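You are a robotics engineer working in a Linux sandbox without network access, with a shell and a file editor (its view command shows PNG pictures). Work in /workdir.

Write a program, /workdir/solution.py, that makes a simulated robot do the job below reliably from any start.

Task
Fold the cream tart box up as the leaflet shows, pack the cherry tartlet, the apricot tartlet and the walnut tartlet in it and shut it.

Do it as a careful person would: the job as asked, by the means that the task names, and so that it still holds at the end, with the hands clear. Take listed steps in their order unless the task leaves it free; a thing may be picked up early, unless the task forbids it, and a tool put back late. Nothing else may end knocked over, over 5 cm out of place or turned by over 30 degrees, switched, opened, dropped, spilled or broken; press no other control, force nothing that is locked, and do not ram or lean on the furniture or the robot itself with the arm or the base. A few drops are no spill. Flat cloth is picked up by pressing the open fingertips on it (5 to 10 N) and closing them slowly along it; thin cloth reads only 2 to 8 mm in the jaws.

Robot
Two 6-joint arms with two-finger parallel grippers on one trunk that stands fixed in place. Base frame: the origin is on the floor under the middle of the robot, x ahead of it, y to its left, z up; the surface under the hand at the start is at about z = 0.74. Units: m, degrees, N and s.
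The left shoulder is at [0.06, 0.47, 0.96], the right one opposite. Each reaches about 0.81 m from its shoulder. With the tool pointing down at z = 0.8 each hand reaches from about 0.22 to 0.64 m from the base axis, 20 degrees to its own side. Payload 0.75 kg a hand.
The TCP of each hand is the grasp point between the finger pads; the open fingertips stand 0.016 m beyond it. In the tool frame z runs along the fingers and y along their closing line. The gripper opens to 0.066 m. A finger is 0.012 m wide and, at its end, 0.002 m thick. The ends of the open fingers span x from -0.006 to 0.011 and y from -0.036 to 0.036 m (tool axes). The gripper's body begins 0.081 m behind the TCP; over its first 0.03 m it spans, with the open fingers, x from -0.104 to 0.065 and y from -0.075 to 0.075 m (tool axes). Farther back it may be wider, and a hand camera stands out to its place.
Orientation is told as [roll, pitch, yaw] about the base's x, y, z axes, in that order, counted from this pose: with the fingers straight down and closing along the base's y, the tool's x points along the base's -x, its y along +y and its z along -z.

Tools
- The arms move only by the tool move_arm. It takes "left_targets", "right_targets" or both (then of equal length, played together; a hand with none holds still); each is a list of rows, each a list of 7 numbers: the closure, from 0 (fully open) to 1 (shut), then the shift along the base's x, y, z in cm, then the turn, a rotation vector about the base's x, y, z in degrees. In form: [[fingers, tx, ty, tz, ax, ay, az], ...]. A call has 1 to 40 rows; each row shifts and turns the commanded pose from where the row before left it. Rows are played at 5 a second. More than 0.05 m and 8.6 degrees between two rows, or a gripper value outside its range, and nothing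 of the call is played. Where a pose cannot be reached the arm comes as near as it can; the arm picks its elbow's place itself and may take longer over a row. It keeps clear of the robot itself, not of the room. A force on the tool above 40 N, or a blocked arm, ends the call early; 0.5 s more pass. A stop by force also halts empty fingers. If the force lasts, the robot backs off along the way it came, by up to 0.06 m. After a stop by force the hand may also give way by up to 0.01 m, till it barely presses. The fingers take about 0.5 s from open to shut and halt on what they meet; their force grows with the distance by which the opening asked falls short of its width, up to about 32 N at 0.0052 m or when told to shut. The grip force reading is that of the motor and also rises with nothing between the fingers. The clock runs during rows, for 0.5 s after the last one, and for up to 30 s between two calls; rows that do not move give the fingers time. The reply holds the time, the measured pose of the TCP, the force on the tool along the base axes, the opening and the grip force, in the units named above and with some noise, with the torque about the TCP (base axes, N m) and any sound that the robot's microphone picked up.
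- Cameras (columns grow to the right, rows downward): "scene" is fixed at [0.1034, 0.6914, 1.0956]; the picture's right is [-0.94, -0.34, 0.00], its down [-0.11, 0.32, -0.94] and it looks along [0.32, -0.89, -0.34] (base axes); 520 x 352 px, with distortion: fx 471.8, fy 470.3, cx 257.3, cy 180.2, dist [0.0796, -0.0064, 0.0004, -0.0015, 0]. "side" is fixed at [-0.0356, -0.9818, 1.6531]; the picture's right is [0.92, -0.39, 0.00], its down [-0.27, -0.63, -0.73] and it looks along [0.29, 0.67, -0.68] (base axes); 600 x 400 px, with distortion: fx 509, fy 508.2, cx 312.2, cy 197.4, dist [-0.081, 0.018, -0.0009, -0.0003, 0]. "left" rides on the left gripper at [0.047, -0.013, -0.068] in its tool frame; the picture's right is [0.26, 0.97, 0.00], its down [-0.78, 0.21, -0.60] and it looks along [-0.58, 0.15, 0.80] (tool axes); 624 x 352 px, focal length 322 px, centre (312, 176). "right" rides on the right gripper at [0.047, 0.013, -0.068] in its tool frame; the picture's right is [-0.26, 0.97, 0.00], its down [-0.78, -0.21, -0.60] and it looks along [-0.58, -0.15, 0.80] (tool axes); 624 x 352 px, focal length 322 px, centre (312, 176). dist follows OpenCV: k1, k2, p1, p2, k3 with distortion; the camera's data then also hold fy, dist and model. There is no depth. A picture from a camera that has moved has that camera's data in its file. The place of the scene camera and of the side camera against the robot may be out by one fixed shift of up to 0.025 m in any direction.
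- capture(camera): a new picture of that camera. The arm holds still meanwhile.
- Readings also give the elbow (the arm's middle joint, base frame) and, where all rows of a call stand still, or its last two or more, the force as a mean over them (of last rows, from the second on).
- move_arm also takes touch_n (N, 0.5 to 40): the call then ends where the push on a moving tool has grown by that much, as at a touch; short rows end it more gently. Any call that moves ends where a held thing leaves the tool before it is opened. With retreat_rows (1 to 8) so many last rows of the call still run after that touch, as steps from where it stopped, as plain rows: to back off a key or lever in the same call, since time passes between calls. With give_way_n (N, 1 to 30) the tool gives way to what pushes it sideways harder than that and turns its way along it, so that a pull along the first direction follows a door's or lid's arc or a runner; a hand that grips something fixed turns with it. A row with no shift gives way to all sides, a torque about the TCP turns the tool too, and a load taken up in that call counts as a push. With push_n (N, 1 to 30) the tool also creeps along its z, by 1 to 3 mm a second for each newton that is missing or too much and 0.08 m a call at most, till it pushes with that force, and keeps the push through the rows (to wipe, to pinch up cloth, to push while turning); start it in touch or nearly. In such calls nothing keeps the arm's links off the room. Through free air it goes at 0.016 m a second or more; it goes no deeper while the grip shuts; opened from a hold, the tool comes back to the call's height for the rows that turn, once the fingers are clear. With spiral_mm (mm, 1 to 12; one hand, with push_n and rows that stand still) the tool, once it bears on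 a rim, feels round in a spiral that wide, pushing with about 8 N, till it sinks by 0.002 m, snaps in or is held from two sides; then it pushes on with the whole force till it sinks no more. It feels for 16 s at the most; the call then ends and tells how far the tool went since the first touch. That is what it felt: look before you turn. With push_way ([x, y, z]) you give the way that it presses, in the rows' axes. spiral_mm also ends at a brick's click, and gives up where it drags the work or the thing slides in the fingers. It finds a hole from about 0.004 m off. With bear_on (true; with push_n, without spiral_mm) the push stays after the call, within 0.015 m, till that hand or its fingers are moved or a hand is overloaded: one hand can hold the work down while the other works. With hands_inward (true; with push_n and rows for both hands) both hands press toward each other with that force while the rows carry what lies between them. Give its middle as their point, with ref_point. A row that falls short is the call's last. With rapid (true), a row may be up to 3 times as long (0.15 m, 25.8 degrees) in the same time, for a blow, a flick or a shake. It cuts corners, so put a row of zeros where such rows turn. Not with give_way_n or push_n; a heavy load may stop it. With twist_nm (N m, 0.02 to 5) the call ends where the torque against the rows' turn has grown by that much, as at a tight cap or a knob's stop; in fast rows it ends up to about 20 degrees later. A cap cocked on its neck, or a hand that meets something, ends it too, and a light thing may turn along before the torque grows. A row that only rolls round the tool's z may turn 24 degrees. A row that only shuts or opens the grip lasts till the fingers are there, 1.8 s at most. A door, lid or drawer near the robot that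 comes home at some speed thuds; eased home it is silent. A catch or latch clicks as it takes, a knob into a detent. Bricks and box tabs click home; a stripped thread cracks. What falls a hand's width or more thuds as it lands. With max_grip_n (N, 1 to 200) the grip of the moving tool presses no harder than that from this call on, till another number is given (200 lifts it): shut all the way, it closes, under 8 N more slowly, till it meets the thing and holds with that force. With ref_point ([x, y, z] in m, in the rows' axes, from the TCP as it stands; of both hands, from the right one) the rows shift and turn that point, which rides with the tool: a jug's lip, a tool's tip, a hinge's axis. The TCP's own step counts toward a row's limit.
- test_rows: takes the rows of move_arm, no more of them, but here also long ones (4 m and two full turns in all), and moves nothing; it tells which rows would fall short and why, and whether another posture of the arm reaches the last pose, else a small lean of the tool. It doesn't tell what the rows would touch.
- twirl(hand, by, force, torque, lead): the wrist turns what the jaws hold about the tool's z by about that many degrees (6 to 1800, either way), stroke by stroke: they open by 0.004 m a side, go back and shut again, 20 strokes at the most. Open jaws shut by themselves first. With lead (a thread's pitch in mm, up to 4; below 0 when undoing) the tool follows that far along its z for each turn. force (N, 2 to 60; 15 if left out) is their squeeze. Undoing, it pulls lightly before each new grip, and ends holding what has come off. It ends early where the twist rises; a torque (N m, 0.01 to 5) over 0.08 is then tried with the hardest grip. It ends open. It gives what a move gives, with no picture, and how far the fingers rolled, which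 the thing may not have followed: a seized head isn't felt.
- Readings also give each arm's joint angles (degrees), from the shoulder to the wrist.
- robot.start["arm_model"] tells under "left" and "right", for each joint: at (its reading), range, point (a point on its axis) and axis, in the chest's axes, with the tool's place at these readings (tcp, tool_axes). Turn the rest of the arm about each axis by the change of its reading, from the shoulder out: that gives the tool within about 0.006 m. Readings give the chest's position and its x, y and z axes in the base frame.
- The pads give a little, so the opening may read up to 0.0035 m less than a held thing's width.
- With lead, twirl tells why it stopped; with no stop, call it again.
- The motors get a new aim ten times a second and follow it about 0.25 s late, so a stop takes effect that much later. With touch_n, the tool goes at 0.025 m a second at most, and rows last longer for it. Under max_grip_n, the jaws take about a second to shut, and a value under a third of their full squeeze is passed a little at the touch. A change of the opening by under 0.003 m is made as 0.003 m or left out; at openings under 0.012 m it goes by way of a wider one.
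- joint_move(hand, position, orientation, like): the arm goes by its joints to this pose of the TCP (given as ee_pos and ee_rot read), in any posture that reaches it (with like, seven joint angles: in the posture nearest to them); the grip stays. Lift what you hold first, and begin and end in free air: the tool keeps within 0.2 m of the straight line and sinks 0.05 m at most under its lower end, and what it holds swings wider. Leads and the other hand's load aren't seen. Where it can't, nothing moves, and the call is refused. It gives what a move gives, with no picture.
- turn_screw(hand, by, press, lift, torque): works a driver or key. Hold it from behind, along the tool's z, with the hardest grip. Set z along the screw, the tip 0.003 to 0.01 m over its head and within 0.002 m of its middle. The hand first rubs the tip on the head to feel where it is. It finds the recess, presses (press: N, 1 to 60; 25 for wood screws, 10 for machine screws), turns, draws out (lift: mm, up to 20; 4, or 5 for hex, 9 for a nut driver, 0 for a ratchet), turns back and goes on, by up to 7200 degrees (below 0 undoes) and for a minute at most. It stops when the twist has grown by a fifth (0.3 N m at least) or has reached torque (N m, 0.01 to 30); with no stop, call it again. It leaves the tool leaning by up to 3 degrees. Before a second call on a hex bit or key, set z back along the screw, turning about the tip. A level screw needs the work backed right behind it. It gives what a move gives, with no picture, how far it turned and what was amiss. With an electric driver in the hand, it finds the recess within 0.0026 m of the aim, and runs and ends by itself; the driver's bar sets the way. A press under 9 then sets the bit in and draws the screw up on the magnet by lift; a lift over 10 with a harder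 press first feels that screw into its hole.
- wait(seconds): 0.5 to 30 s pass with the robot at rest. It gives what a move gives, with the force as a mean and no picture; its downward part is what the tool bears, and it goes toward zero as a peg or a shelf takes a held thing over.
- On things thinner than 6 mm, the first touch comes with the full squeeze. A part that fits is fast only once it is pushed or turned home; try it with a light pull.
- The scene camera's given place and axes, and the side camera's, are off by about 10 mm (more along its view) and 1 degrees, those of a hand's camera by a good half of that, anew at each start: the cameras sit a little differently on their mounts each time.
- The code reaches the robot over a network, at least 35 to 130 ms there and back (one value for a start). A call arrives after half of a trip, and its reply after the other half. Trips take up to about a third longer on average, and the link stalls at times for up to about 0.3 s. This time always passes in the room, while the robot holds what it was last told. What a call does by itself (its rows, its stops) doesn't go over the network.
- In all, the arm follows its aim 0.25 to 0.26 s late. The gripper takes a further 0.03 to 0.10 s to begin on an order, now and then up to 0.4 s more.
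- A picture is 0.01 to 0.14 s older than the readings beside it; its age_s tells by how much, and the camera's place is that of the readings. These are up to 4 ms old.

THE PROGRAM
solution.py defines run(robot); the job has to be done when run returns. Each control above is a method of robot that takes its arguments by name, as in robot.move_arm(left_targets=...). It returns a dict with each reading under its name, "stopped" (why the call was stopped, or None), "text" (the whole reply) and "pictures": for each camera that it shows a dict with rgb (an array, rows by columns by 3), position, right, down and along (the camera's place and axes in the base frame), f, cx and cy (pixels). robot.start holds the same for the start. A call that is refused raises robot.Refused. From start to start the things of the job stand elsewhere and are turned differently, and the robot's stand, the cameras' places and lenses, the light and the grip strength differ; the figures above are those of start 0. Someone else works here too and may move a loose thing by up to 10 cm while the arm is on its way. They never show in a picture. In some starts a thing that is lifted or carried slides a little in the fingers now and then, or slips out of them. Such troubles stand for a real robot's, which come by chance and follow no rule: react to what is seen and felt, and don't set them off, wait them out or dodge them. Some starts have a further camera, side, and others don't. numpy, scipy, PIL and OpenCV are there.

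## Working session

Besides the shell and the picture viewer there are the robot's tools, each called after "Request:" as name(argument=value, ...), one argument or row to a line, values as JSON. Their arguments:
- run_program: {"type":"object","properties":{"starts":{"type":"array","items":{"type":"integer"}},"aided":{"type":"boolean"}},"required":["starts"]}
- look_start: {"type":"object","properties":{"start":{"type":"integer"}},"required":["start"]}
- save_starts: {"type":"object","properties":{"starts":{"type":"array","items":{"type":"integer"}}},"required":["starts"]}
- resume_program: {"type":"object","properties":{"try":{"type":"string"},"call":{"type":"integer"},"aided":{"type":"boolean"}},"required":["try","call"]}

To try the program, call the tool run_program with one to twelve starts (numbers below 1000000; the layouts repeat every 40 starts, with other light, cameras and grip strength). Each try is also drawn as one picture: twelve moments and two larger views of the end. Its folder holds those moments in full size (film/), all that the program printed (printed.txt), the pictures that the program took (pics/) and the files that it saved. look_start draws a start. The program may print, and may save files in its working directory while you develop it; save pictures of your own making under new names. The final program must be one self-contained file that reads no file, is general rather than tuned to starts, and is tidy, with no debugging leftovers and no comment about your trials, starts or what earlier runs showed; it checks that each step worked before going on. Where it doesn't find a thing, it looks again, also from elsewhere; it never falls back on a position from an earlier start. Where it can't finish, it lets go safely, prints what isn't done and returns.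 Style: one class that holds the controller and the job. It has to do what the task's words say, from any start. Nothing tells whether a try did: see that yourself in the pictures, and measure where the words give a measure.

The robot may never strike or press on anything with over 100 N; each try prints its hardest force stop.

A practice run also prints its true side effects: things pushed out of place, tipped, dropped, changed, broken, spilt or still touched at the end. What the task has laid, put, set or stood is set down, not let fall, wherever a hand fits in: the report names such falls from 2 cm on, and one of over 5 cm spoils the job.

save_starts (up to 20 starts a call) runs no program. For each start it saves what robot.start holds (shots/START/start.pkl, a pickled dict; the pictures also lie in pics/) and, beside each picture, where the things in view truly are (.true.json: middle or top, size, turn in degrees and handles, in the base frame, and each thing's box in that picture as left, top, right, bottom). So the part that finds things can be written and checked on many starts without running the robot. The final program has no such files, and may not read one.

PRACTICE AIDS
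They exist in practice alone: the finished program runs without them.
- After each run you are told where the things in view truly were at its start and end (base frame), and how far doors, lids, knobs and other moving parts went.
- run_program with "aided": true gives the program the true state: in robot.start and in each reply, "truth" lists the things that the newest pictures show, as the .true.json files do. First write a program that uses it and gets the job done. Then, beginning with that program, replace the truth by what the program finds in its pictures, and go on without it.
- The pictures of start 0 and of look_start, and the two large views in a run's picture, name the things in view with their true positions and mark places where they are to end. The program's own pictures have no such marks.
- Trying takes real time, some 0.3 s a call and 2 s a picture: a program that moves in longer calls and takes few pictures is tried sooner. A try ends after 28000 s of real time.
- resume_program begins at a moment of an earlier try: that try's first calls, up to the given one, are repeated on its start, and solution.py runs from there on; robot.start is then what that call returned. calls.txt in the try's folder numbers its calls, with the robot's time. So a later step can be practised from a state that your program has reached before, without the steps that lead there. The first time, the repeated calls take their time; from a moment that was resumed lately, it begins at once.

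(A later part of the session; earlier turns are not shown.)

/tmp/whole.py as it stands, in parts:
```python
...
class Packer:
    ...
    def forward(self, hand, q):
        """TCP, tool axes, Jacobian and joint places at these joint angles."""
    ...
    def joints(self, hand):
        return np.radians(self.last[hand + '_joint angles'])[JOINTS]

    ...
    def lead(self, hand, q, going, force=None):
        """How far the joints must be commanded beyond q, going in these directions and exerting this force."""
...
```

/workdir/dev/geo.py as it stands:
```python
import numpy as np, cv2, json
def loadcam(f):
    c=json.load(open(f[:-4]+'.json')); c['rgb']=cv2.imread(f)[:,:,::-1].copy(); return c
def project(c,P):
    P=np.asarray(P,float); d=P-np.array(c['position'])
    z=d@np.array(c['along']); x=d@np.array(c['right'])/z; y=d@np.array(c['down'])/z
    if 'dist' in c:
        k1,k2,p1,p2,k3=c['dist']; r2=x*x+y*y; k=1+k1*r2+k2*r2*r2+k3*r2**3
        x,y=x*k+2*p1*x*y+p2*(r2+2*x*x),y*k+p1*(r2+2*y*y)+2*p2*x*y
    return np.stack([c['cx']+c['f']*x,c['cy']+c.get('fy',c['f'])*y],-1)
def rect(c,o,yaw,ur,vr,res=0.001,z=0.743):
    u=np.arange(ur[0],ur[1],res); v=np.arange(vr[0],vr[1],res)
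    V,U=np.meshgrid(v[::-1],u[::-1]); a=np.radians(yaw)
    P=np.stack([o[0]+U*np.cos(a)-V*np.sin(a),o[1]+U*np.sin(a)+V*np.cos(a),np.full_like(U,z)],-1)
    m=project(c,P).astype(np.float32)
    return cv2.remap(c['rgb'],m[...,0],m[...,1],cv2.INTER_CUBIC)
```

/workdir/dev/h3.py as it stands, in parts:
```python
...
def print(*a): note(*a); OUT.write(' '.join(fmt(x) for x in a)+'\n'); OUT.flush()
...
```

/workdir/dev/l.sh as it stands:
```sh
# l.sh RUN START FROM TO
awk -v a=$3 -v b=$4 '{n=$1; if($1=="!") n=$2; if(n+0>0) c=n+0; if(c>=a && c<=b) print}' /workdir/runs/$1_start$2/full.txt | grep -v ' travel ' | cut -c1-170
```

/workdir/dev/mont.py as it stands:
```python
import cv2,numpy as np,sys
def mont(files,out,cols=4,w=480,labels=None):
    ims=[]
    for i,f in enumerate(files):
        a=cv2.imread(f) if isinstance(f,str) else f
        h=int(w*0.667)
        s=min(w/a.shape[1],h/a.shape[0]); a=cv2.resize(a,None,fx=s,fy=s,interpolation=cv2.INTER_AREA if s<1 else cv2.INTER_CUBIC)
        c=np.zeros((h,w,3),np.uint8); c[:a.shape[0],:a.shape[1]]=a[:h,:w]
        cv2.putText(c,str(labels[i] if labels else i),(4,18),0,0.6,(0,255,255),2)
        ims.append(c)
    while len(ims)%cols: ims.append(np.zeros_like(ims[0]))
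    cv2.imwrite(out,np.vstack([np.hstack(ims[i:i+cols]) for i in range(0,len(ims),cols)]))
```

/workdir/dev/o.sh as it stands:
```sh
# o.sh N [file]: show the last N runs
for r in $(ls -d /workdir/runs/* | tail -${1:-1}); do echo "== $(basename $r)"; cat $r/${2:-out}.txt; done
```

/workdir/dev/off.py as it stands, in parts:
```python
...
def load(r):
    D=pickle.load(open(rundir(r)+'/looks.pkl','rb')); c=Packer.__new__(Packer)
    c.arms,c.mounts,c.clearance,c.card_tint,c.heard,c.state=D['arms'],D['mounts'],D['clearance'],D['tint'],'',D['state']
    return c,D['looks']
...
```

View /workdir/start0/pics/000_side.png

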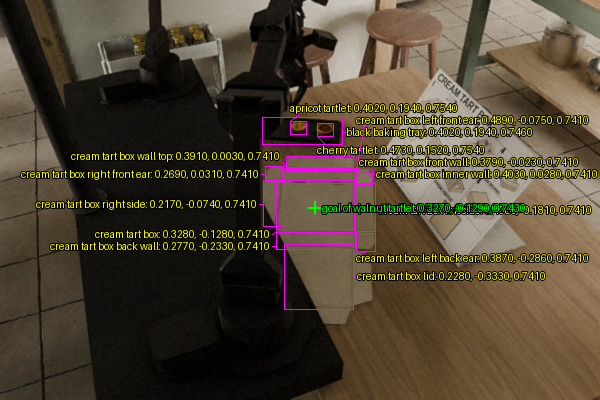

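```bash
cd /workdir; sh dev/o.sh 4; sh dev/l.sh 071 8 131 260
```

```text
== 071_start14
S0 @17 t48 [452 -236 1] err[-9 2 0] 
  ! 30 stopped in row 18 (right hand): the held thing left the tool; the commanded pose is now th  
While trying to raise the far side: the far side still lies flat.
S1 @61 t149 [405 -238 -11] err[-2 -3 0] fs=80
S2 @81 t203 [376 -336 12] err[-3 -3 0] ns=80
S3 @106 t278 [378 -335 13] err[-2 -3 0] ffe=86 fbe=86
S4 @133 t349 [377 -334 13] err[-2 -2 0] nfe=87 nbe=87
179 LOOK l BAD 51/91 [-4.5 -1.5 -0.9] ns-5~0
While trying to raise the front wall: the box is not as it was.
GAVE UP 186 could not raise the front wall [290 -177 12] err[-1 -2 0] ns=89
== 071_start26
9 LOOK r BAD 36/36 [6.1 -4.4 -0.8] 
S0 @19 t39 [327 -161 -3] err[0 4 0] 
S1 @47 t104 [393 -239 -11] err[1 5 1] fs=81
S2 @66 t156 [362 -233 -1] err[2 4 1] ns=80
S3 @91 t232 [362 -233 -1] err[2 3 1] ffe=86 fbe=87
S4 @116 t299 [361 -232 -1] err[2 5 1] nfe=87 nbe=86
S5 @135 t346 [311 -160 0] err[2 1 0] FW=33
S6 @149 t393 [310 -162 0] err[0 3 1] FW=9(+3) WT=56(-28) IW=1(+27)
165 LOOK l BAD 3/57 [1.4 12.3 0.8] FW+2~8 WT-28~3 IW+28~3
  ! 173 stopped in row 4 (left hand): the held thing left the tool; the commanded pose is now the   
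216 LOOK l BAD 32/57 [-0.7 1.6 0.5] FW+3~2 WT+11~2 IW-10~2
While trying to lock the inner wall: the box is not as it was.
230 LOOK l BAD 30/52 [-1.1 2.4 0.9] FW+2~1 WT+11~2 IW-10~2
While trying to lock the inner wall: the box is not as it was.
GAVE UP 237 could not lock the inner wall [323 -101 1] err[-1 3 1] FW=90 WT=79(+11) IW=100(-10) fs=89 ffe=90 ns=89 nfe=90
== 071_start3
S0 @17 t47 [431 -95 15] err[0 -2 0] 
  ! 31 stopped in row 18 (right hand): the held thing left the tool; the commanded pose is now th  ["right hand out of reach, approached as far as the arm can: row 18 (row 18: the arm can't take that pose from this posture; short by 0.004 m and 3.0 degrees)"]
While trying to raise the far side: stopped in row 18 (right hand): the held thing left the tool; the commanded pose is now the measured one.
  ! 55   ["right hand out of reach, approached as far as the arm can: row 17 (row 17: the arm can't take that pose from this posture; short by 0.005 m and 3.0 degrees)"]
While trying to raise the far side: an arm fell short.
  ! 74   ["right hand out of reach, approached as far as the arm can: row 17 (row 17: the arm can't take that pose from this posture; short by 0.004 m and 2.0 degrees)"]
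While trying to raise the far side: an arm fell short.
GAVE UP 80 could not raise the far side [273 -222 10] err[1 -4 0] fs=19(-7)
== 071_start8
S0 @17 t34 [391 -61 -11] err[-5 -2 0] 
S1 @43 t98 [410 -229 -10] err[-7 -2 0] fs=80
S2 @63 t151 [369 -225 0] err[-6 -4 0] ns=80
S3 @88 t225 [373 -224 1] err[-5 -2 0] ffe=86 fbe=87
S4 @112 t291 [373 -222 2] err[-5 -3 0] nfe=87 nbe=86
S5 @131 t338 [316 -124 1] err[-8 -3 -1] FW=34
S6 @143 t375 [314 -126 0] err[-4 -3 0] FW=9(+4) WT=55(-27) IW=1(+27)
  ! 165 stopped in row 4 (left hand): the held thing left the tool; the commanded pose is now the   
  ! 168 stopped in row 3 (left hand): the held thing left the tool; the commanded pose is now the   
  ! 238 stopped in row 4 (left hand): the held thing left the tool; the commanded pose is now the   
  ! 252  click, click 
S7 @259 t562 [326 -90 1] err[-6 -2 0] FW=90 WT=83(+7) IW=96(-6) fs=89 ffe=90 ns=89 nfe=90
S8 @282 t614 [328 -46 1] err[-7 -3 0] WT=82(+8) IW=97(-7) BW=42 LID=30(-19)
S9 @292 t654 [328 -46 0] err[-6 -4 0] WT=82(+8) IW=97(-7) BW=42(+5) LID=12(-6) FL=-6(+6) fw=87
294 LOOK r BAD 106/177 [-6.1 -5.5 0] WT+8~2 IW-7~2 BW+5~1 LID-6~1 FL+6~0
While trying to fold the near wing in: the box is not as it was.
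S10 @317 t744 [327 -43 0] err[-4 -4 0] WT=82(+8) IW=97(-7) BW=39(+6) LID=12(-7) FL=-8(+5) nw=86
327 LOOK r BAD 101/223 [-2.7 0.8 0.3] WT+8~2 IW-7~12 BW+17~4 LID-7~3 FL+6~12
S11 @329 t789 [327 -43 0] err[-2 -5 -1] WT=82(+8) IW=97(-7) BW=24(+7) LID=12(-7) FL=61(+3)
While trying to pack tartlet 1: the left arm cannot reach there.
S12 @375 t883 [326 -42 1] err[-6 1 0] WT=82(+8) IW=97(-7) BW=25(+4) LID=11(-5) FL=61(+3)
S13 @394 t917 [326 -42 1] err[-6 0 0] WT=82(+8) BW=25(+4) LID=11(-5) FL=61(+3)
While trying to pack tartlet 3: no tartlet is to be seen outside the box.
While trying to pack tartlet 3: no tartlet is to be seen outside the box.
While trying to pack tartlet 3: no tartlet is to be seen outside the box.
GAVE UP 439 could not pack tartlet 3 [326 -42 1] err[-5 -2 -1] WT=82(+8) BW=25(+4) LID=11(-4)
131 LOOK l  263/278 [-7.8 -3.4 -0.8] 
S5 @131 t338 [316 -124 1] err[-8 -3 -1] FW=34
133 LOOK l  93/99 [-6.3 -2.9 -0.7] 
134 crease_wa l [47 147 55] e [2 -2 1] F [-3 3 3] g 43.9 | [6 3 1]  
136 crease_wa r [-4 120 29] e [1 0 1] F [-2 -4 3] g 0.0 | [6 3 1]  
137 crease_wa r [-5 125 1] e [0 -1 -3] F [1 1 18] g 0.0 | [5 2 0]  FW=0 WT=24 IW=13
137 crease_wa l [46 154 33] e [1 1 1] F [4 -1 -6] g 44.3 | [5 2 0]  
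138 crease_wa l [46 118 49] e [1 -1 2] F [-3 7 4] g 44.1 | [5 2 0]  WT=94 IW=11
140 crease_wa l [46 167 68] e [1 0 0] F [3 -4 -4] g 43.9 | [5 2 0]  WT=55 IW=1
141 lift_off r [-5 125 75] e [0 0 1] F [-1 0 -3] g 0.0 | [4 1 0]  FW=9
143 LOOK r  123/133 [-3.6 -3 0] FW+4~2 WT-27~3 IW+27~3
S6 @143 t375 [314 -126 0] err[-4 -3 0] FW=9(+4) WT=55(-27) IW=1(+27)
145 LOOK r  63/67 [-5.6 -2.2 -0.1] WT-27~3 IW+28~3
146 hold_down r [0 -47 83] e [0 -2 -1] F [-1 -1 2] g 0.0 | [6 2 0]  
147 come_down r [2 -46 14] e [2 -1 0] F [-2 -2 2] g 0.0 | [6 2 0]  
148 hold_down r [0 -46 2] e [0 -1 -2] F [-2 -2 18] g 0.0 | [6 2 0]  
150 LOOK l  84/96 [-5.2 -2.7 0] WT-28~3 IW+28~3
151 roll_fron l [0 138 42] e [0 -2 2] F [-1 3 2] g 65.9 | [5 3 0]  
152 roll_fron l [1 131 23] e [1 1 0] F [-4 11 10] g 65.7 | [5 3 0]  
153 roll_fron l [3 109 24] e [3 0 0] F [-1 5 4] g 65.9 | [6 3 0]  
154 roll_fron l [-1 86 66] e [-1 -1 -1] F [-2 4 1] g 65.9 | [6 3 0]  FW=71
155 roll_fron r [0 -47 3] e [0 -2 -1] F [3 -1 1] g 0.0 | [6 1 0]  FW=69
156 roll_fron l [8 128 67] e [-3 -2 1] F [3 -2 -5] g 65.9 | [18 33 1]  FW=58
156 roll_fron r [16 -7 2] e [5 -6 -2] F [-5 -11 12] g 0.0 | [18 33 1]  
157 roll_fron r [1 -47 2] e [2 -3 -2] F [-1 0 6] g 0.0 | [5 -8 0]  FW=68
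157 roll_fron l [-1 79 71] e [-1 -2 2] F [-3 6 3] g 65.9 | [5 -8 0]  
158 LOOK l  41/50 [-5.6 -4.2 0.5] FW+3~1 WT-27~3 IW+27~3
159 roll_fron l [1 78 70] e [1 0 0] F [-2 8 2] g 65.9 | [6 4 -1]  FW=85 WT=53 ffe=92 nfe=92
160 roll_fron l [2 77 56] e [2 -1 2] F [-2 6 3] g 58.1 | [6 3 -1]  FW=87 ffe=94 nfe=94
161 roll_fron l [2 73 47] e [2 -1 3] F [-2 8 6] g 61.7 | [6 3 -1]  WT=62 IW=3 ffe=100 nfe=99
162 roll_fron l [3 71 33] e [3 -1 2] F [-2 6 9] g 59.5 | [6 3 0]  FW=90 WT=79 IW=8 fs=87 ffe=107 ns=87 nfe=105
163 roll_fron l [3 72 27] e [3 -1 2] F [-2 9 12] g 54.9 | [7 2 0]  WT=90 IW=10 fs=92 ns=92
164 roll_fron l [3 72 27] e [3 -2 7] F [-3 9 14] g 48.1 | [7 1 -1]  WT=83 IW=25 ffe=105 nfe=103
  ! 165 stopped in row 4 (left hand): the held thing left the tool; the commanded pose is now the   
167 roll_fron l [4 75 23] e [4 -2 5] F [-1 3 0] g 35.3 | [7 1 0]  FW=88 WT=93 IW=39 fs=89 ffe=90 ns=89 nfe=90
  ! 168 stopped in row 3 (left hand): the held thing left the tool; the commanded pose is now the   
170 roll_fron l [3 79 26] e [3 -4 9] F [-3 7 0] g 21.3 | [7 -1 0] 1 WT=97 IW=59
171 roll_fron l [2 78 29] e [2 -8 12] F [-3 5 1] g 16.5 | [7 -3 1] 1 WT=94 IW=67
172 roll_fron l [3 77 36] e [3 -8 15] F [-5 8 0] g 16.5 | [7 -3 1] 3 BW=3
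173 roll_fron l [3 77 43] e [3 -8 17] F [-3 6 -6] g 15.8 | [8 -2 0] 5 WT=89 IW=74 BW=5
174 roll_fron l [4 78 45] e [4 -8 14] F [1 -5 -5] g 15.4 | [8 -1 0] 6 WT=87 IW=77
175 roll_fron l [4 78 45] e [4 -7 9] F [1 -4 -8] g 15.0 | [8 -1 0] 6 IW=79
176 roll_fron l [6 71 30] e [6 -8 17] F [-1 0 4] g 27.7 | [10 -8 0]  WT=81 IW=63 BW=-0
177 roll_fron l [3 81 28] e [3 -7 16] F [4 -8 -1] g 13.9 | [7 -3 0]  IW=85
178 roll_fron l [4 78 40] e [4 -7 19] F [-3 8 1] g 13.5 | [8 -3 0] 4 IW=87 BW=3
179 roll_fron l [4 78 43] e [4 -7 17] F [-1 1 -4] g 12.9 | [8 -3 0] 4 WT=79 IW=90
180 roll_fron l [5 78 46] e [5 -7 15] F [1 -2 -6] g 12.3 | [8 -2 0] 5 WT=76 IW=94 BW=5
181 roll_fron l [4 79 48] e [4 -6 12] F [1 -1 -8] g 11.6 | [7 -2 0] 6 WT=74 IW=98
182 roll_fron l [8 66 39] e [8 -13 26] F [-2 2 10] g 28.5 | [8 -18 0]  FW=83 WT=55 IW=79 BW=0
183 roll_fron l [7 76 35] e [7 -12 24] F [4 -9 4] g 9.3 | [8 -10 0] 1 FW=90 WT=70 IW=105
184 roll_fron l [5 81 36] e [5 -8 16] F [3 -1 25] g 8.7 | [6 -5 0]  IW=108
185 roll_fron l [-2 94 13] e [-2 5 -7] F [0 1 -3] g 29.8 | [4 4 0]  
186 roll_fron l [3 82 86] e [3 -5 15] F [1 -1 -3] g 29.8 | [4 4 0]  
187 roll_fron l [1 88 56] e [1 1 -3] F [-1 1 2] g 0.0 | [4 4 0]  
188 settle l [1 84 60] e [1 -3 1] F [0 1 -3] g 0.0 | [4 4 0]  
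189 settle l [0 84 60] e [0 -2 0] F [4 -7 -1] g 0.0 | [4 4 0]  
190 settle l [0 86 59] e [0 -1 0] F [5 -7 -2] g 0.0 | [4 4 0]  
191 roll_fron l [0 87 54] e [0 0 1] F [-1 2 10] g 0.0 | [5 3 0]  
192 roll_fron l [-1 87 53] e [-1 1 0] F [-3 6 17] g 0.0 | [5 3 0]  
193 roll_fron l [-1 88 54] e [-1 1 1] F [2 -8 17] g 0.0 | [5 3 0] 1 
194 roll_fron l [-1 87 54] e [-1 1 0] F [-3 3 30] g 0.0 | [5 3 0]  
195 roll_fron l [0 85 69] e [0 -2 0] F [-1 0 -3] g 0.0 | [5 3 0]  
196 roll_fron l [42 91 54] e [-3 4 -5] F [-4 7 1] g 0.0 | [5 3 0]  
197 settle l [45 87 60] e [0 0 0] F [-4 6 1] g 0.0 | [5 3 0]  
198 roll_fron l [44 88 53] e [-1 2 0] F [-2 2 11] g 0.0 | [5 3 0]  
199 roll_fron l [45 88 54] e [0 2 0] F [-4 6 17] g 0.0 | [5 3 0]  
200 roll_fron l [45 88 54] e [0 1 0] F [0 2 26] g 0.0 | [5 3 0]  
201 roll_fron l [44 89 53] e [-1 3 0] F [7 -8 24] g 0.0 | [5 3 0] 1 BW=-2
202 roll_fron l [45 85 70] e [0 -2 1] F [1 1 -2] g 0.0 | [5 2 0]  BW=-0
203 roll_fron l [-47 88 57] e [-2 2 -3] F [-1 3 1] g 0.0 | [5 2 0]  
204 settle l [-46 86 61] e [-1 -1 2] F [0 -1 -3] g 0.0 | [5 2 0]  
205 settle l [-46 87 58] e [-1 1 -1] F [0 -2 2] g 0.0 | [5 2 0]  
206 settle l [-46 87 59] e [-1 0 -1] F [-3 4 0] g 0.0 | [5 2 0]  
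207 roll_fron l [-46 86 53] e [-1 -1 0] F [-1 0 10] g 0.0 | [5 2 0]  
208 roll_fron l [-47 87 53] e [-2 0 0] F [2 -7 8] g 0.0 | [5 2 0] 1 
209 roll_fron l [-46 86 54] e [-1 -1 0] F [-3 4 23] g 0.0 | [5 2 0]  IW=106
210 roll_fron l [-46 88 53] e [-1 2 0] F [2 -7 24] g 0.0 | [5 2 0] 2 BW=-2
211 roll_fron l [-46 86 69] e [-1 -1 -1] F [0 0 -3] g 0.0 | [5 2 0]  BW=0
212 lift_off r [3 -29 111] e [3 3 7] F [0 -1 -4] g 0.0 | [5 2 0]  
215 LOOK l  212/222 [-5.9 -3.4 -0.4] WT+20~2 IW-16~2
217 LOOK r  38/38 [-6.1 -3.4 -0.4] FW+3~2 WT+20~2 IW-16~2
218 hold_down r [0 -45 85] e [0 0 1] F [1 1 2] g 0.0 | [6 3 0]  
219 come_down r [1 -44 14] e [1 1 0] F [-2 -2 3] g 0.0 | [6 3 0]  
220 hold_down r [1 -46 2] e [1 -1 -2] F [-2 -3 17] g 0.0 | [7 3 0]  
222 LOOK l  58/58 [-5.7 -3 -0.3] WT+20~2 IW-16~2
223 roll_fron l [0 138 40] e [0 -1 0] F [-2 4 3] g 65.7 | [6 3 0]  
224 roll_fron l [1 132 23] e [1 2 0] F [-7 13 13] g 65.7 | [6 3 0]  
225 roll_fron l [8 116 24] e [8 7 0] F [-5 17 13] g 65.2 | [6 3 0]  WT=69 IW=107
226 roll_fron l [1 84 70] e [1 -2 3] F [-2 4 0] g 65.9 | [6 3 0]  FW=75 WT=48 IW=56 fs=82 ffe=95 ns=83 nfe=94
227 roll_fron r [-3 -48 3] e [-1 -2 -1] F [4 2 2] g 0.0 | [4 1 0]  ffe=93 nfe=91
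228 roll_fron l [-7 102 68] e [-4 -2 2] F [3 -3 -5] g 65.9 | [4 15 1]  FW=68 ffe=86 nfe=85
228 roll_fron r [-1 -33 3] e [3 -5 -1] F [-3 -10 13] g 0.0 | [4 15 1]  
229 roll_fron r [-3 -48 2] e [-1 -3 -2] F [3 4 8] g 0.0 | [4 0 0]  FW=79 WT=46 ffe=97 nfe=96
229 roll_fron l [-4 78 71] e [-4 -3 3] F [-3 6 3] g 65.9 | [4 0 0]  
230 LOOK l  58/74 [-2.8 -5 -0.2] WT+44~2 IW+35~2 ffe-9~3 ns+6~1 nfe-8~3
231 roll_fron l [-2 76 69] e [-2 -1 0] F [-3 7 3] g 65.9 | [3 4 0]  FW=88 WT=43 IW=53 ffe=104 nfe=102
232 roll_fron l [0 77 56] e [0 -2 2] F [-2 6 4] g 58.1 | [3 4 0]  FW=89 ffe=94 nfe=94
233 roll_fron l [1 76 43] e [1 2 -1] F [-3 8 3] g 61.4 | [3 4 0]  FW=80 WT=45 ffe=88 nfe=88
234 roll_fron l [2 73 33] e [2 1 1] F [-3 5 7] g 59.1 | [3 4 0]  FW=83 WT=41 IW=61 ffe=93 nfe=93
235 roll_fron l [1 75 21] e [1 2 -4] F [-2 4 4] g 54.3 | [3 3 0]  WT=51 IW=72 fs=87 ffe=89 ns=87 nfe=89
236 roll_fron l [0 76 17] e [0 1 -3] F [-2 3 3] g 47.5 | [3 3 0]  FW=85 WT=53 IW=79
237 roll_fron l [-1 78 17] e [-1 0 -2] F [-2 5 2] g 34.4 | [3 3 0]  FW=86 WT=61 IW=83 fs=89 ns=89
  ! 238 stopped in row 4 (left hand): the held thing left the tool; the commanded pose is now the   
240 roll_fron l [0 81 22] e [0 -2 5] F [-4 7 0] g 23.0 | [3 1 0]  FW=88 WT=70 IW=86
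241 roll_fron l [1 82 25] e [1 -4 8] F [-4 7 0] g 12.7 | [4 0 0] 1 WT=74 IW=98
242 roll_fron l [2 82 33] e [2 -3 12] F [-5 11 -2] g 12.5 | [5 0 0] 4 BW=4
243 roll_fron l [4 83 37] e [4 -2 11] F [0 2 -7] g 9.1 | [6 0 -1] 5 FW=90 WT=70 IW=109
244 roll_fron l [-1 88 23] e [-1 -1 4] F [4 -8 11] g 8.2 | [2 3 0]  WT=72 BW=-0
245 roll_fron l [2 86 19] e [2 -2 0] F [-1 1 -2] g 30.2 | [2 4 0]  WT=74 IW=105
246 roll_fron l [5 80 85] e [5 -8 14] F [1 1 -3] g 30.2 | [2 4 0]  
247 roll_fron l [-2 89 59] e [-2 2 -1] F [1 -1 1] g 0.0 | [2 4 0]  
248 settle l [-1 87 60] e [-1 0 1] F [-4 6 1] g 0.0 | [2 4 0]  
249 settle l [0 86 61] e [0 0 1] F [-4 5 0] g 0.0 | [2 4 0]  WT=76 IW=103
250 settle l [0 86 61] e [0 0 1] F [-4 7 2] g 0.0 | [2 4 0]  
251 roll_fron l [-1 87 54] e [-1 0 0] F [-1 0 5] g 0.0 | [2 4 0]  WT=77 IW=102
  ! 252  click, click 
252 roll_fron l [-1 86 53] e [-1 0 -1] F [-1 0 15] g 0.0 | [2 4 0]  WT=81 IW=98 ffe=91 nfe=91
253 roll_fron l [-1 87 53] e [-1 1 0] F [3 -5 13] g 0.0 | [2 4 0]  
254 roll_fron l [-1 89 53] e [-1 2 -1] F [-1 3 29] g 0.0 | [2 4 0]  WT=83 IW=96
255 roll_fron l [0 86 71] e [0 -1 2] F [0 -1 -3] g 0.0 | [2 4 0]  
256 lift_off r [2 -36 112] e [5 4 8] F [0 -1 -3] g 0.0 | [2 5 0]  
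259 LOOK l  212/218 [-5.8 -2.4 -0.4] WT+7~2 IW-6~2
S7 @259 t562 [326 -90 1] err[-6 -2 0] FW=90 WT=83(+7) IW=96(-6) fs=89 ffe=90 ns=89 nfe=90
```

```bash
cd /workdir; cat dev/leaf.py | head -30; ls v; cat dev/off.py dev/map.py
```

```text
import sys; sys.path.insert(0,'dev')
from geo import *
import glob
# find the best view of the leaflet
from mont import mont
ims=[cv2.imread(f'shots/{s}/pics/000_{c}.png') for s,c in((8,'side'),(8,'scene'),(3,'side'),(3,'scene'),(14,'side'),(27,'side'))]
mont([(255*(i/255.)**0.75).astype(np.uint8) for i in ims],'v/a.png',3,600,['']*6)
a.png
b.png
import pickle,types,numpy as np,glob,json,time,sys
src=''.join(open(f).read() for f in sorted(glob.glob('/workdir/src/*.py')))
open('/tmp/whole.py','w').write(src); exec(compile(src,'/tmp/whole.py','exec'))
np.set_printoptions(suppress=True,linewidth=200,precision=3)
def packer(n=8):
    st=pickle.load(open(f'/workdir/shots/{n}/start.pkl','rb'))
    return Packer(types.SimpleNamespace(start=st,capture=lambda camera:st))
def draw(c,view,rgb,state,k=2):
    im=cv2.resize((255*(rgb[...,::-1]/255.)**0.8).astype(np.uint8),None,fx=k,fy=k,interpolation=cv2.INTER_CUBIC)
    m=cv2.resize(np.isnan(view.cream).astype(np.uint8),None,fx=k,fy=k,interpolation=cv2.INTER_NEAREST)>0; im[m]=im[m]*0.7+(50,0,0)
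    e=c.outline(view,state,np.ones(15,bool))
    if e.count:
        o,f=c.find_steps(view.cream,e,np.maximum(0.0015*e.scale,2))
        for p,n,ok in zip(e.pixel,e.normal,f>0.12):
            a=(p+0.5)*k-0.5; cv2.line(im,tuple(int(v) for v in a*16),tuple(int(v) for v in (a+2*k*n)*16),(0,200,0) if ok else (0,0,255),1,cv2.LINE_AA,4)
    return im
sys.path.insert(0,'/workdir/dev')
from mont import mont
SH=['fw','wt','iw','bw','lid','fl','fs','ffe','fbe','fwg','ns','nfe','nbe','nwg']
def rundir(r): return (glob.glob(f'/workdir/runs/{r.replace("/","_start")}')+glob.glob(f'/workdir/data/{r.replace("/","_start")}'))[0]
def load(r):
    D=pickle.load(open(rundir(r)+'/looks.pkl','rb')); c=Packer.__new__(Packer)
    c.arms,c.mounts,c.clearance,c.card_tint,c.heard,c.state=D['arms'],D['mounts'],D['clearance'],D['tint'],'',D['state']
    return c,D['looks']
def replay(c,k,fit=True):
    c.last=k['last']; c.robot=types.SimpleNamespace(capture=lambda camera:k['last']); c.state,c.doubt=k['state'].copy(),k['doubt'].copy()
    if fit: return c.look(k['h'],k['reach'])
    c.view=c.photograph(k['h']); c.view.fit=types.SimpleNamespace(state=k['post']); c.state=k['post'].copy()
def tile(ims,cols,w):
    ims=[cv2.resize(a,(w,w*a.shape[0]//a.shape[1]),interpolation=cv2.INTER_AREA) for a in ims]
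    while len(ims)%cols: ims.append(0*ims[0])
    cv2.imwrite('/workdir/v/a.png',np.vstack([np.hstack(ims[i:i+cols]) for i in range(0,len(ims),cols)]))
exec(open('/workdir/dev/off.py').read())
ims=[]
for r in sys.argv[1:]:
    c,K=load(r); V=[]; P=[]
    n0=min(int(f.split('state')[-1][:-4]) for f in glob.glob(rundir(r)+'/state*.pkl'))
    for k in K:
        if k['n']<=n0: replay(c,k,False); V.append(c.view)
    c.map_table(V); w=np.fmin.reduce([(c.from_above(v,0.003)-c.card_tint[v.hand])[0] for v in V])
    im=cv2.cvtColor(np.uint8(np.clip(np.nan_to_num(110+200*w),0,255)),cv2.COLOR_GRAY2BGR); im[c.clearance<0,2]=255
    def show(p,col):
        o=c.state[:3].copy(); c.state[:3]=p
        for q in c.box_points()[::2]:
            i,j=np.int32((q[:2]-GRID[0,0])/CELL)
            if 0<=i<350 and 0<=j<650: im[i,j]=col
        c.state[:3]=o
    S=[c.side_station('far')]; show(S[0],(0,255,0)); c.expect('far side',80,1); S.append(c.side_station('near')); c.expect('near side',80,1); S.append(c.ear_station()); S.append(c.front_station()); show(S[-1],(255,255,0))
    for n in('front wall','wall top','inner wall','far front ear','near front ear'): c.expect(n,90,1)
    S.append(c.lid_station())
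    print(r,*[(s*[1e3,1e3,57.3]).round().astype(int) for s in S]); cv2.putText(im,r,(5,20),0,0.7,(0,255,255),2); ims.append(im)
tile(ims,min(3,len(ims)),520)
```

```bash
cd /workdir; ls data runs | tr '\n' ' '; for r in $(ls -d runs/* data/* ); do if grep -q click $r/*.txt 2>/dev/null; then echo; echo $r $(grep -c click $r/out.txt $r/printed.txt 2>/dev/null); fi; done
```

```text
data: 060_start8 061_start8 062_start8 063_start8 064_start8 065_start8 066_start8 067_start8 068_start8 069_start8 071_start14 071_start26 071_start3 071_start8  runs: 003_start8 004_start19 004_start6 004_start8 005_start8 006_start8 007_start8 008_start8 009_start8 010_start8 011_start8 012_start8 013_start8 014_start27 014_start6 014_start8 015_start8 016_start8 017_start8 018_start8 019_start8 020_start8 021_start8 022_start8 023_start8 024_start8 025_start8 026_start8 027_start8 028_start8 029_start8 030_start8 031_start8 032_start8 033_start8 034_start8 035_start8 036_start8 037_start8 038_start8 039_start8 040_start8 041_start8 042_start8 043_start8 044_start8 045_start8 046_start8 047_start8 048_start8 049_start8 050_start8 051_start8 052_start8 053_start8 054_start8 055_start8 056_start8 057_start8 058_start8 059_start8 060_start8 061_start8 062_start8 063_start8 064_start8 065_start8 066_start8 067_start8 068_start8 069_start8 070_start14 070_start8 071_start14 071_start26 071_start3 071_start8 
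data/071_start8 data/071_start8/out.txt:1 data/071_start8/printed.txt:0

runs/062_start8 runs/062_start8/out.txt:2 runs/062_start8/printed.txt:0

runs/071_start8 runs/071_start8/out.txt:1 runs/071_start8/printed.txt:0
```

```bash
cd /workdir; sh dev/l.sh 071 26 135 215
```

```text
135 LOOK l  227/267 [1.7 1.5 0.3] FW-2~2 fs+2~1
S5 @135 t346 [311 -160 0] err[2 1 0] FW=33
137 LOOK l  76/95 [1.4 2 0.4] fs+2~1
138 crease_wa l [46 149 52] e [1 -1 1] F [-3 4 3] g 43.7 | [-1 -2 0]  
140 crease_wa r [-4 121 27] e [1 0 0] F [-3 -3 4] g 0.0 | [-1 -2 0]  
141 crease_wa r [-4 127 2] e [1 1 -2] F [-3 -2 21] g 0.0 | [-1 -2 0]  FW=0 WT=20 IW=13
141 crease_wa l [44 156 29] e [-1 3 -4] F [0 3 -1] g 44.4 | [-1 -2 0]  
142 crease_wa l [46 119 47] e [1 1 0] F [-3 9 2] g 44.4 | [-1 -2 0]  WT=94 IW=11
144 crease_wa l [46 168 68] e [1 0 0] F [4 -4 -4] g 43.7 | [-1 -2 0]  WT=56 IW=1
145 lift_off r [-5 126 75] e [0 0 1] F [-1 -1 -3] g 0.0 | [-2 -4 0]  FW=9
147 LOOK r  112/121 [0.9 3.4 0.9] FW+5~3 WT-28~3 IW+27~3
149 LOOK r  230/280 [0.2 2.9 0.8] FW+3~1 WT-28~3 IW+27~3
S6 @149 t393 [310 -162 0] err[0 3 1] FW=9(+3) WT=56(-28) IW=1(+27)
151 LOOK r  69/71 [-0.6 2.5 0.7] FW+2~1 WT-28~3 IW+28~3
152 hold_down r [-1 -44 83] e [-1 1 -1] F [1 1 2] g 0.0 | [1 -3 -1]  
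153 come_down r [3 -44 15] e [3 1 1] F [-3 0 3] g 0.0 | [1 -3 -1]  
154 settle r [0 -45 14] e [0 0 0] F [2 1 -3] g 0.0 | [1 -3 -1]  
155 hold_down r [0 -46 3] e [0 -1 -1] F [-4 -4 24] g 0.0 | [1 -4 -1]  
157 LOOK l  58/82 [-0.2 2.1 0.7] FW+2~1 WT-28~3 IW+28~3
158 roll_fron l [1 139 41] e [1 -1 1] F [-1 3 3] g 65.8 | [0 -2 -1]  
159 roll_fron l [2 131 23] e [2 2 0] F [-5 9 9] g 65.8 | [0 -2 -1]  
160 roll_fron l [5 109 23] e [5 0 0] F [-3 6 6] g 65.8 | [0 -2 -1]  
161 roll_fron l [2 86 65] e [2 0 -2] F [-3 7 1] g 66.1 | [0 -2 -1]  FW=71
162 roll_fron r [0 -46 3] e [1 -2 -1] F [4 1 4] g 0.0 | [0 -3 -1]  
163 roll_fron l [9 159 67] e [-2 -3 0] F [4 -3 -4] g 66.1 | [15 58 -1]  FW=59
163 roll_fron r [16 24 3] e [5 -6 -1] F [-3 -9 13] g 0.0 | [15 58 -1]  
164 roll_fron r [0 -45 2] e [0 -1 -2] F [-4 -1 18] g 0.0 | [-1 -12 -1]  FW=74
164 roll_fron l [-1 77 71] e [-1 -4 3] F [-5 7 3] g 66.1 | [-1 -12 -1]  
165 LOOK l BAD 3/57 [1.4 12.3 0.8] FW+2~8 WT-28~3 IW+28~3
166 roll_fron l [-1 74 72] e [-1 -4 2] F [-3 6 2] g 66.1 | [-1 -12 -1]  FW=78
167 roll_fron l [0 74 58] e [0 -4 4] F [-2 6 4] g 58.4 | [-1 -12 -1]  WT=60
168 roll_fron l [0 70 48] e [0 -4 4] F [-3 6 6] g 61.9 | [-1 -12 -1]  FW=75 WT=75 IW=5 ffe=89 nfe=88
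169 roll_fron l [1 67 36] e [1 -6 5] F [-4 2 7] g 59.8 | [-1 -12 -1]  FW=78 WT=86 IW=9 fs=86 ffe=98 ns=86 nfe=97
170 roll_fron l [1 68 31] e [1 -4 6] F [-4 9 14] g 56.7 | [-1 -12 -1]  FW=74 WT=92 IW=15 fs=90 ffe=95 ns=90 nfe=93
171 roll_fron l [1 67 28] e [1 -8 8] F [-3 5 12] g 48.3 | [-1 -12 -1]  FW=77 WT=74 IW=43 nfe=95
172 roll_fron l [1 68 27] e [1 -10 8] F [-1 2 8] g 37.4 | [-1 -12 -1]  FW=83 WT=42 IW=88 fs=92 ns=88 nfe=89
  ! 173 stopped in row 4 (left hand): the held thing left the tool; the commanded pose is now the   
175 roll_fron l [0 74 20] e [0 -8 3] F [5 -8 -2] g 22.4 | [-1 -11 -1]  FW=88 WT=70 IW=90 fs=88 ffe=89
176 roll_fron l [-3 79 24] e [-3 -8 7] F [-3 2 -3] g 11.5 | [-3 -10 0] 1 IW=103
177 roll_fron l [-1 79 31] e [-1 -6 10] F [-4 7 -4] g 9.1 | [-2 -9 0] 3 IW=109 BW=3
178 roll_fron l [-4 85 21] e [-4 -4 1] F [4 -14 8] g 8.4 | [-4 -5 0]  FW=90 WT=72 BW=0
179 roll_fron l [3 87 22] e [3 -1 3] F [-1 2 -1] g 30.4 | [-4 -5 0]  WT=77 IW=102
180 roll_fron l [3 82 85] e [3 -5 13] F [0 0 -3] g 30.4 | [-4 -5 0]  
181 roll_fron l [0 90 56] e [0 3 -3] F [-2 3 2] g 0.0 | [-4 -5 0]  
182 settle l [0 86 61] e [0 -1 2] F [1 -1 -4] g 0.0 | [-4 -5 0]  
183 settle l [0 86 62] e [0 -1 2] F [-3 4 1] g 0.0 | [-4 -5 0]  
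184 settle l [1 86 62] e [1 -1 2] F [-3 5 1] g 0.0 | [-4 -5 0]  
185 roll_fron l [1 88 52] e [1 1 -1] F [-1 2 3] g 0.0 | [-4 -5 0]  
186 roll_fron l [-2 91 51] e [-2 4 -3] F [-1 2 2] g 0.0 | [-4 -5 0]  
187 roll_fron l [-2 98 39] e [-2 11 -15] F [0 -1 2] g 0.0 | [-4 -5 0]  
188 roll_fron l [-5 106 26] e [-5 19 -27] F [0 -1 2] g 0.0 | [-4 -5 0]  
189 roll_fron l [3 84 70] e [3 -2 0] F [1 0 -3] g 0.0 | [-3 -6 0]  
190 roll_fron l [45 89 58] e [0 2 -2] F [0 1 2] g 0.0 | [-3 -6 0]  
191 settle l [44 85 60] e [-1 -1 0] F [-4 7 0] g 0.0 | [-3 -6 0]  
192 settle l [43 88 57] e [-2 2 -2] F [0 -2 2] g 0.0 | [-3 -6 0]  
193 settle l [46 86 60] e [1 -1 0] F [-4 6 1] g 0.0 | [-3 -6 0]  
194 roll_fron l [44 89 51] e [-1 2 -2] F [-3 2 5] g 0.0 | [-3 -6 0]  
195 roll_fron l [45 90 50] e [0 3 -4] F [-4 4 14] g 0.0 | [-3 -6 0]  
196 roll_fron l [44 90 49] e [-1 4 -4] F [3 -8 13] g 0.0 | [-3 -6 0]  WT=79 IW=100
197 roll_fron l [44 90 50] e [-1 3 -4] F [3 -6 15] g 0.0 | [-3 -6 0]  
198 roll_fron l [45 85 71] e [0 -1 2] F [0 0 -2] g 0.0 | [-3 -6 0]  
199 roll_fron l [-46 87 59] e [-1 0 -1] F [0 -1 2] g 0.0 | [-3 -6 0]  
200 roll_fron l [-46 90 48] e [-1 3 -6] F [0 -1 2] g 0.0 | [-3 -6 0]  
201 roll_fron l [-45 92 49] e [0 6 -4] F [1 -2 1] g 0.0 | [-3 -6 0]  
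202 roll_fron l [-48 99 38] e [-3 12 -16] F [0 -1 3] g 0.0 | [-3 -6 0]  
203 roll_fron l [-51 107 27] e [-6 21 -26] F [1 0 2] g 0.0 | [-3 -6 0]  
204 roll_fron l [-45 85 70] e [0 -2 0] F [1 0 -3] g 0.0 | [-3 -6 0]  
205 lift_off r [4 -42 111] e [4 2 7] F [-1 0 -4] g 0.0 | [-3 -7 0]  
208 LOOK l  188/204 [-0.3 0.4 0.7] WT+11~2 IW-10~2
210 LOOK r  39/39 [-0.7 1.5 0.7] FW+3~2 WT+11~2 IW-10~2
211 hold_down r [1 -45 84] e [1 0 0] F [1 0 2] g 0.0 | [1 -2 -1]  
212 come_down r [3 -43 16] e [3 2 2] F [-2 -2 3] g 0.0 | [1 -2 -1]  
213 settle r [1 -44 14] e [1 1 0] F [3 3 -3] g 0.0 | [1 -2 -1]  
214 hold_down r [0 -45 3] e [0 0 -1] F [-4 -4 20] g 0.0 | [1 -2 -1]  
```

```bash
cd /workdir; for r in 057 058 059 060 061 062; do echo == $r; cut -c1-150 runs/${r}_start8/out.txt | head -42; done
```

```text
== 057
69  l [-53 175 2] e [2 0 -2] F [-1 3 16] g 0.0 26   | [0 0 0]  ns=80
72  r [71 -1 25] e [9 -1 10] F [4 -1 16] g 0.0 24   | [0 0 0]  fs=140 ffe=-6 fbe=-6
73  r [70 -1 23] e [7 -1 8] F [5 -1 14] g 0.0 24   | [0 0 0]  fs=146 ffe=-22 fbe=-22
PEEK 75 [0.364 -0.227] 0.8 fs=86 ffe=-8 fbe=-8 ns=80
MARK 75
78  r [103 124 29] e [-1 1 0] F [-5 -4 1] g 1.7 33   | [0 0 0]  fs=86 ffe=-8 fbe=-8
79  r [79 57 30] e [0 -1 1] F [-8 -6 4] g 2.1 20   | [4 1 1]  ffe=146
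81  r [62 92 31] e [-2 2 0] F [-6 -5 3] g 2.1 21   | [4 1 1]  ffe=86
PEEK 83 [0.368 -0.226] 2.1 fs=86 ffe=86 fbe=-8 ns=80
MARK 83
86  r [105 -124 27] e [0 0 -1] F [-5 -1 6] g 2.1 31   | [2 1 0]  fs=84
87  r [78 -57 30] e [-2 1 0] F [-6 -2 2] g 2.1 19   | [2 1 0]  fs=86 fbe=147
89  r [62 -90 30] e [-2 1 0] F [5 3 -2] g 2.1 20   | [2 1 1]  fbe=87
PEEK 91 [0.37 -0.225] 2.8 fs=86 ffe=86 fbe=87 ns=80
MARK 91
97  l [55 175 2] e [0 0 -2] F [-6 6 19] g 0.0 26   | [0 0 0]  
100  r [-72 0 27] e [0 0 0] F [-2 -1 8] g 0.0 0 stopped in row 11 (right hand): the force on the tool passed its limit at 42 N (the readings are from 
101  r [-72 0 27] e [0 0 0] F [-1 0 6] g 0.0 0   | [2 0 0]  
PEEK 103 [0.371 -0.224] 2.9 fs=86 ffe=86 fbe=87 ns=84
MARK 103
106  r [-101 125 29] e [0 1 0] F [0 1 -1] g 1.9 30   | [0 0 0]  ns=83 nfe=-1 nbe=-1
107  r [-80 56 31] e [1 -2 0] F [3 3 1] g 2.1 21   | [0 -1 0]  ns=85 nfe=146
109  r [-64 90 33] e [0 0 0] F [-3 -5 2] g 2.1 21   | [0 0 0]  nfe=86
PEEK 111 [0.371 -0.224] 2.9 fs=86 ffe=86 fbe=87 ns=84 nfe=86
MARK 111
114  r [-99 -124 29] e [2 0 1] F [-1 1 0] g 1.9 30   | [3 0 1]  
115  r [-80 -60 30] e [1 -2 0] F [3 3 -4] g 2.1 21   | [2 0 1]  ns=83 nbe=146
117  r [-66 -90 32] e [-1 0 0] F [3 2 -3] g 2.1 20   | [2 1 0]  nbe=87
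PEEK 119 [0.373 -0.223] 3.2 fs=86 ffe=86 fbe=87 ns=83 nfe=86 nbe=87
MARK 119
PEEK 122 [0.373 -0.223] 3.2 fs=86 ffe=86 fbe=87 ns=83 nfe=86 nbe=87
MARK 122
== 058
147  l [1 131 24] e [1 1 0] F [-4 7 7] g 65.9 0   | [0 0 0]  
148  l [-1 110 24] e [-1 1 0] F [-3 5 2] g 65.9 0   | [0 0 0]  
149  l [0 105 38] e [0 -4 4] F [0 0 -5] g 65.9 0   | [0 0 0]  FW=29
150  l [-1 103 49] e [-1 -1 1] F [3 -5 -6] g 65.9 0   | [0 0 0]  FW=39
151  l [0 96 58] e [0 0 -1] F [-1 2 -5] g 65.9 0   | [0 0 0]  FW=54
152  l [-1 88 66] e [-1 2 -1] F [3 1 0] g 65.9 0   | [1 0 0]  FW=70
153  l [-1 78 69] e [-1 1 -1] F [-3 7 3] g 65.9 0   | [1 0 0]  FW=84 WT=57 ffe=92 nfe=92
MARK 154
155  l [1 77 57] e [1 -1 3] F [-3 8 2] g 58.1 1   | [1 0 0]  FW=88 WT=55 ffe=98 nfe=97
156  l [2 74 48] e [2 0 4] F [-3 8 6] g 61.7 2   | [1 0 0]  WT=63
157  l [2 72 35] e [2 0 3] F [-3 7 7] g 59.7 4   | [1 0 0]  WT=78 IW=7 fs=86 ffe=105 ns=86 nfe=104
158  l [3 74 32] e [0 0 0] F [1 0 1] g 54.3 3 stopped in row 2 (left hand): the held thing left the tool; the commanded pose is now the measured one  
159  l [4 71 29] e [4 -4 9] F [-2 7 12] g 48.8 3   | [3 -8 0]  WT=90 IW=11 fs=92 ffe=104 ns=92
MARK 160
161  l [4 70 33] e [4 -8 14] F [-3 7 13] g 35.9 12   | [3 -8 0]  WT=84 IW=29 ffe=101 nfe=101
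162  l [2 74 25] e [0 0 0] F [1 -5 1] g 22.6 4 stopped in row 3 (left hand): the held thing left the tool; the commanded pose is now the measured one 
163  l [2 77 27] e [2 -9 11] F [-1 2 9] g 16.3 32   | [2 -9 0]  WT=96 IW=64
_grasp_force: 23.6
right_joint angles: [35.8, 27.6, 0.0, 125.8, 69.9, 24.4, -31.7]
right_elbow: [0.2151, -0.3581, 1.1979]
left joints allow a turn about the tool's z of: [230.0, -110.0]
chest position: [-0.0, -0.0, 0.9602]
chest axes: [[1.0, 0.0, 0.0001], [0.0, 1.0, 0.0001], [-0.0001, -0.0001, 1.0]]
MARK 164
MARK 164
== 059
165  r [1 -36 5] e [0 -1 1] F [-3 1 22] g 0.0 23   | [0 0 0]  
166  l [0 82 26] e [0 1 -2] F [0 -2 4] g 24.5 2   | [0 0 0]  IW=52 fs=90 ns=90
167  l [2 81 17] e [2 1 4] F [-1 4 10] g 26.4 5   | [0 0 0]  FW=90 IW=55 ffe=92 nfe=92
168  l [2 84 17] e [2 -4 6] F [6 -11 2] g 19.8 28   | [1 0 0]  FW=89 WT=93 IW=68 ffe=90 nfe=90
['clock: 365.5']
MARK 169
MARK 169
== 060
170  l [1 84 17] e [1 -1 -1] F [1 -1 2] g 19.6 28   | [0 0 0]  IW=69
    [88.8, 92.0, 69.3] [0.319, -0.052, 0.791]
171  l [1 85 17] e [1 0 -5] F [2 -3 -10] g 19.0 26   | [0 0 0]  WT=90 IW=72
    [88.7, 90.0, 72.2] [0.319, -0.052, 0.792]
172  l [1 86 18] e [1 1 -8] F [4 -9 -11] g 16.0 32   | [-1 0 0]  WT=80 IW=87
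    [88.8, 80.2, 87.1] [0.319, -0.052, 0.793]
173  l [1 87 19] e [1 2 -11] F [7 -13 -12] g 14.1 25   | [-1 0 0]  WT=75 IW=96
    [89.0, 75.0, 95.5] [0.319, -0.052, 0.794]
174  l [1 87 18] e [1 2 -16] F [8 -17 -12] g 13.1 23   | [-1 0 0]  WT=73 IW=99
    [89.2, 73.3, 98.6] [0.319, -0.052, 0.794]
175  l [0 90 19] e [0 5 -19] F [4 -8 -16] g 8.4 26   | [-1 1 0]  WT=72 IW=109
    [89.9, 71.5, 108.7] [0.318, -0.052, 0.794]
MARK 176
MARK 176
== 061
177  l [0 90 18] e [0 2 -1] F [-5 12 3] g 8.4 26   | [-1 1 1]  WT=74 IW=106
    [90.0, 74.3, 106.0] [0.318, -0.052, 0.793]
178  l [0 91 17] e [0 2 -2] F [4 -7 6] g 8.4 26   | [-1 1 1]  
    [89.9, 74.3, 106.0] [0.318, -0.052, 0.793]
179  l [0 90 18] e [0 2 -1] F [2 -1 6] g 8.4 26   | [-1 1 1]  
    [89.9, 74.4, 105.9] [0.318, -0.052, 0.793]
180  l [0 91 17] e [0 2 -2] F [3 -4 26] g 8.4 26   | [-1 1 1]  WT=76 IW=104
    [89.9, 76.5, 103.8] [0.318, -0.052, 0.793]
181  l [0 90 18] e [0 2 -2] F [2 -4 20] g 8.4 26   | [-1 1 1]  
    [89.8, 77.3, 103.0] [0.318, -0.052, 0.793]
MARK 181
182  l [-1 80 15] e [-1 2 -5] F [-3 6 2] g 30.4 0   | [-1 1 1]  WT=79 IW=100
    [89.5, 79.0, 100.0] [0.318, -0.052, 0.793]
MARK 183
MARK 183
== 062
187  l [1 86 59] e [1 0 0] F [-3 7 1] g 0.0 23   | [0 0 0]  
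188  l [1 88 53] e [1 1 -1] F [0 1 6] g 0.0 23  heard: click, click | [0 0 0]  
    [89.5, 80.5, 98.6] [0.318, -0.052, 0.793] [('stopped', None), ('clock', 391.9), ('heard', 'click, click')]
189  l [0 88 52] e [0 1 -2] F [-1 3 12] g 0.0 23   | [0 0 0]  
    [90.0, 80.5, 98.5] [0.318, -0.052, 0.793] [('stopped', None), ('clock', 393.4)]
190  l [0 88 52] e [0 2 -2] F [5 -10 12] g 0.0 23   | [0 0 0]  WT=81
    [89.4, 80.6, 98.5] [0.318, -0.052, 0.793] [('stopped', None), ('clock', 395.0)]
191  l [1 88 52] e [1 2 -1] F [1 0 26] g 0.0 24   | [0 0 0]  WT=84 IW=95
    [89.4, 84.5, 94.6] [0.318, -0.052, 0.792] [('stopped', None), ('clock', 396.6)]
MARK 191
192  l [1 88 62] e [1 1 1] F [1 0 -3] g 0.0 23   | [0 0 0]  
    [89.4, 85.0, 94.2] [0.318, -0.052, 0.792] [('stopped', None), ('clock', 398.3)]
MARK 193
MARK 193
```

```bash
cd /workdir; python3 dev/map.py 071/14 071/26 071/3; cat > /tmp/t.py <<'E'
exec(open('/workdir/dev/off.py').read())
c,K=load('071/8')
for k in K:
    if k['n'] in (158,230):
        c.last=k['last']
        for h in HANDS:
            q=c.joints(h); p=c.forward(h,q)[0]
            print(k['n'],h,np.degrees(q),1000*(c.forward(h,q+c.lead(h,q,np.zeros(6)))[0]-p))
            J=c.forward(h,q)[2][:3]; print((1000*J*(c.lead(h,q,np.ones(6))-c.lead(h,q,np.zeros(6)))).round(1))
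print(np.degrees(c.arms['right'].limits))
print(c.arms['right'].points, c.arms['right'].axes)
E
python3 /tmp/t.py; grep -h -o "stopped in row.*" runs/05[0-9]_start8/*.txt | sort | uniq -c | sort -rn | cut -c1-420 | head
```

```text
071/14 [ 317 -236    1] [ 405 -240  -10] [ 370 -340   12] [ 270 -185    4] [250 -40   0]
071/26 [ 355 -187   -3] [ 395 -230  -10] [ 360 -230    0] [ 320 -155    0] [320 -50   0]
071/3 [ 324 -231   15] [ 405 -230  -10] [ 360 -230    0] [ 320 -125    0] [320 -50   0]
158 left [ 49.6  35.2 107.5 100.7  33.5 -45. ] [ 3.26  -4.036 13.164]
[[-2.2 -1.2 -2.2  0.2 -0.5  0. ]
 [-1.2  1.4  2.6 -0.1 -0.2  0. ]
 [-0.  -6.5 -2.9  0.2  0.3 -0. ]]
158 right [ 40.9  30.  119.9  65.   22.3 -20.4] [4.076 3.68  8.498]
[[-1.6 -1.7 -3.2  0.1 -0.6 -0. ]
 [ 1.3 -1.4 -2.7  0.2  0.2 -0. ]
 [ 0.  -4.5 -2.1  0.1  0.1 -0. ]]
230 left [ 50.2  34.9 108.2 102.2  33.1 -46.2] [ 3.206 -4.052 13.075]
[[-2.2 -1.2 -2.2  0.2 -0.5  0. ]
 [-1.2  1.4  2.7 -0.1 -0.2  0. ]
 [-0.  -6.5 -2.9  0.2  0.3 -0. ]]
230 right [ 41.1  29.8 120.4  64.9  22.5 -20.3] [4.036 3.674 8.359]
[[-1.6 -1.6 -3.2  0.1 -0.6 -0. ]
 [ 1.3 -1.4 -2.8  0.2  0.2 -0. ]
 [ 0.  -4.4 -2.   0.1  0.1 -0. ]]
[[-175.  175.]
 [-104.   70.]
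 [   2.  178.]
 [-175.  175.]
 [-105.  126.]
 [-175.  175.]]
[[ 0.06  -0.47   0.912]
 [ 0.06  -0.47   0.96 ]
 [ 0.172 -0.313  1.198]
 [ 0.289 -0.15   1.199]
 [ 0.347 -0.069  1.2  ]
 [ 0.345 -0.071  1.096]] [[ 0.     0.     1.   ]
 [-0.813  0.582  0.   ]
 [-0.813  0.582  0.   ]
 [ 0.582  0.813  0.008]
 [-0.813  0.582 -0.001]
 [-0.014 -0.021 -1.   ]]
      1 stopped in row 3 (left hand): the held thing left the tool; the commanded pose is now the measured one  | [3 -9 0]  FW=89 WT=97 IW=52 ffe=90 nfe=90
      1 stopped in row 2 (left hand): the held thing left the tool; the commanded pose is now the measured one  | [1 0 0]  FW=91 WT=84 fs=89 ns=88
      1 stopped in row 11 (right hand): the force on the tool passed its limit at 42 N (the readings are from after the stop); the commanded pose is now the measured one  | [2 0 0]  ns=141 nfe=-10 nbe=-10
```

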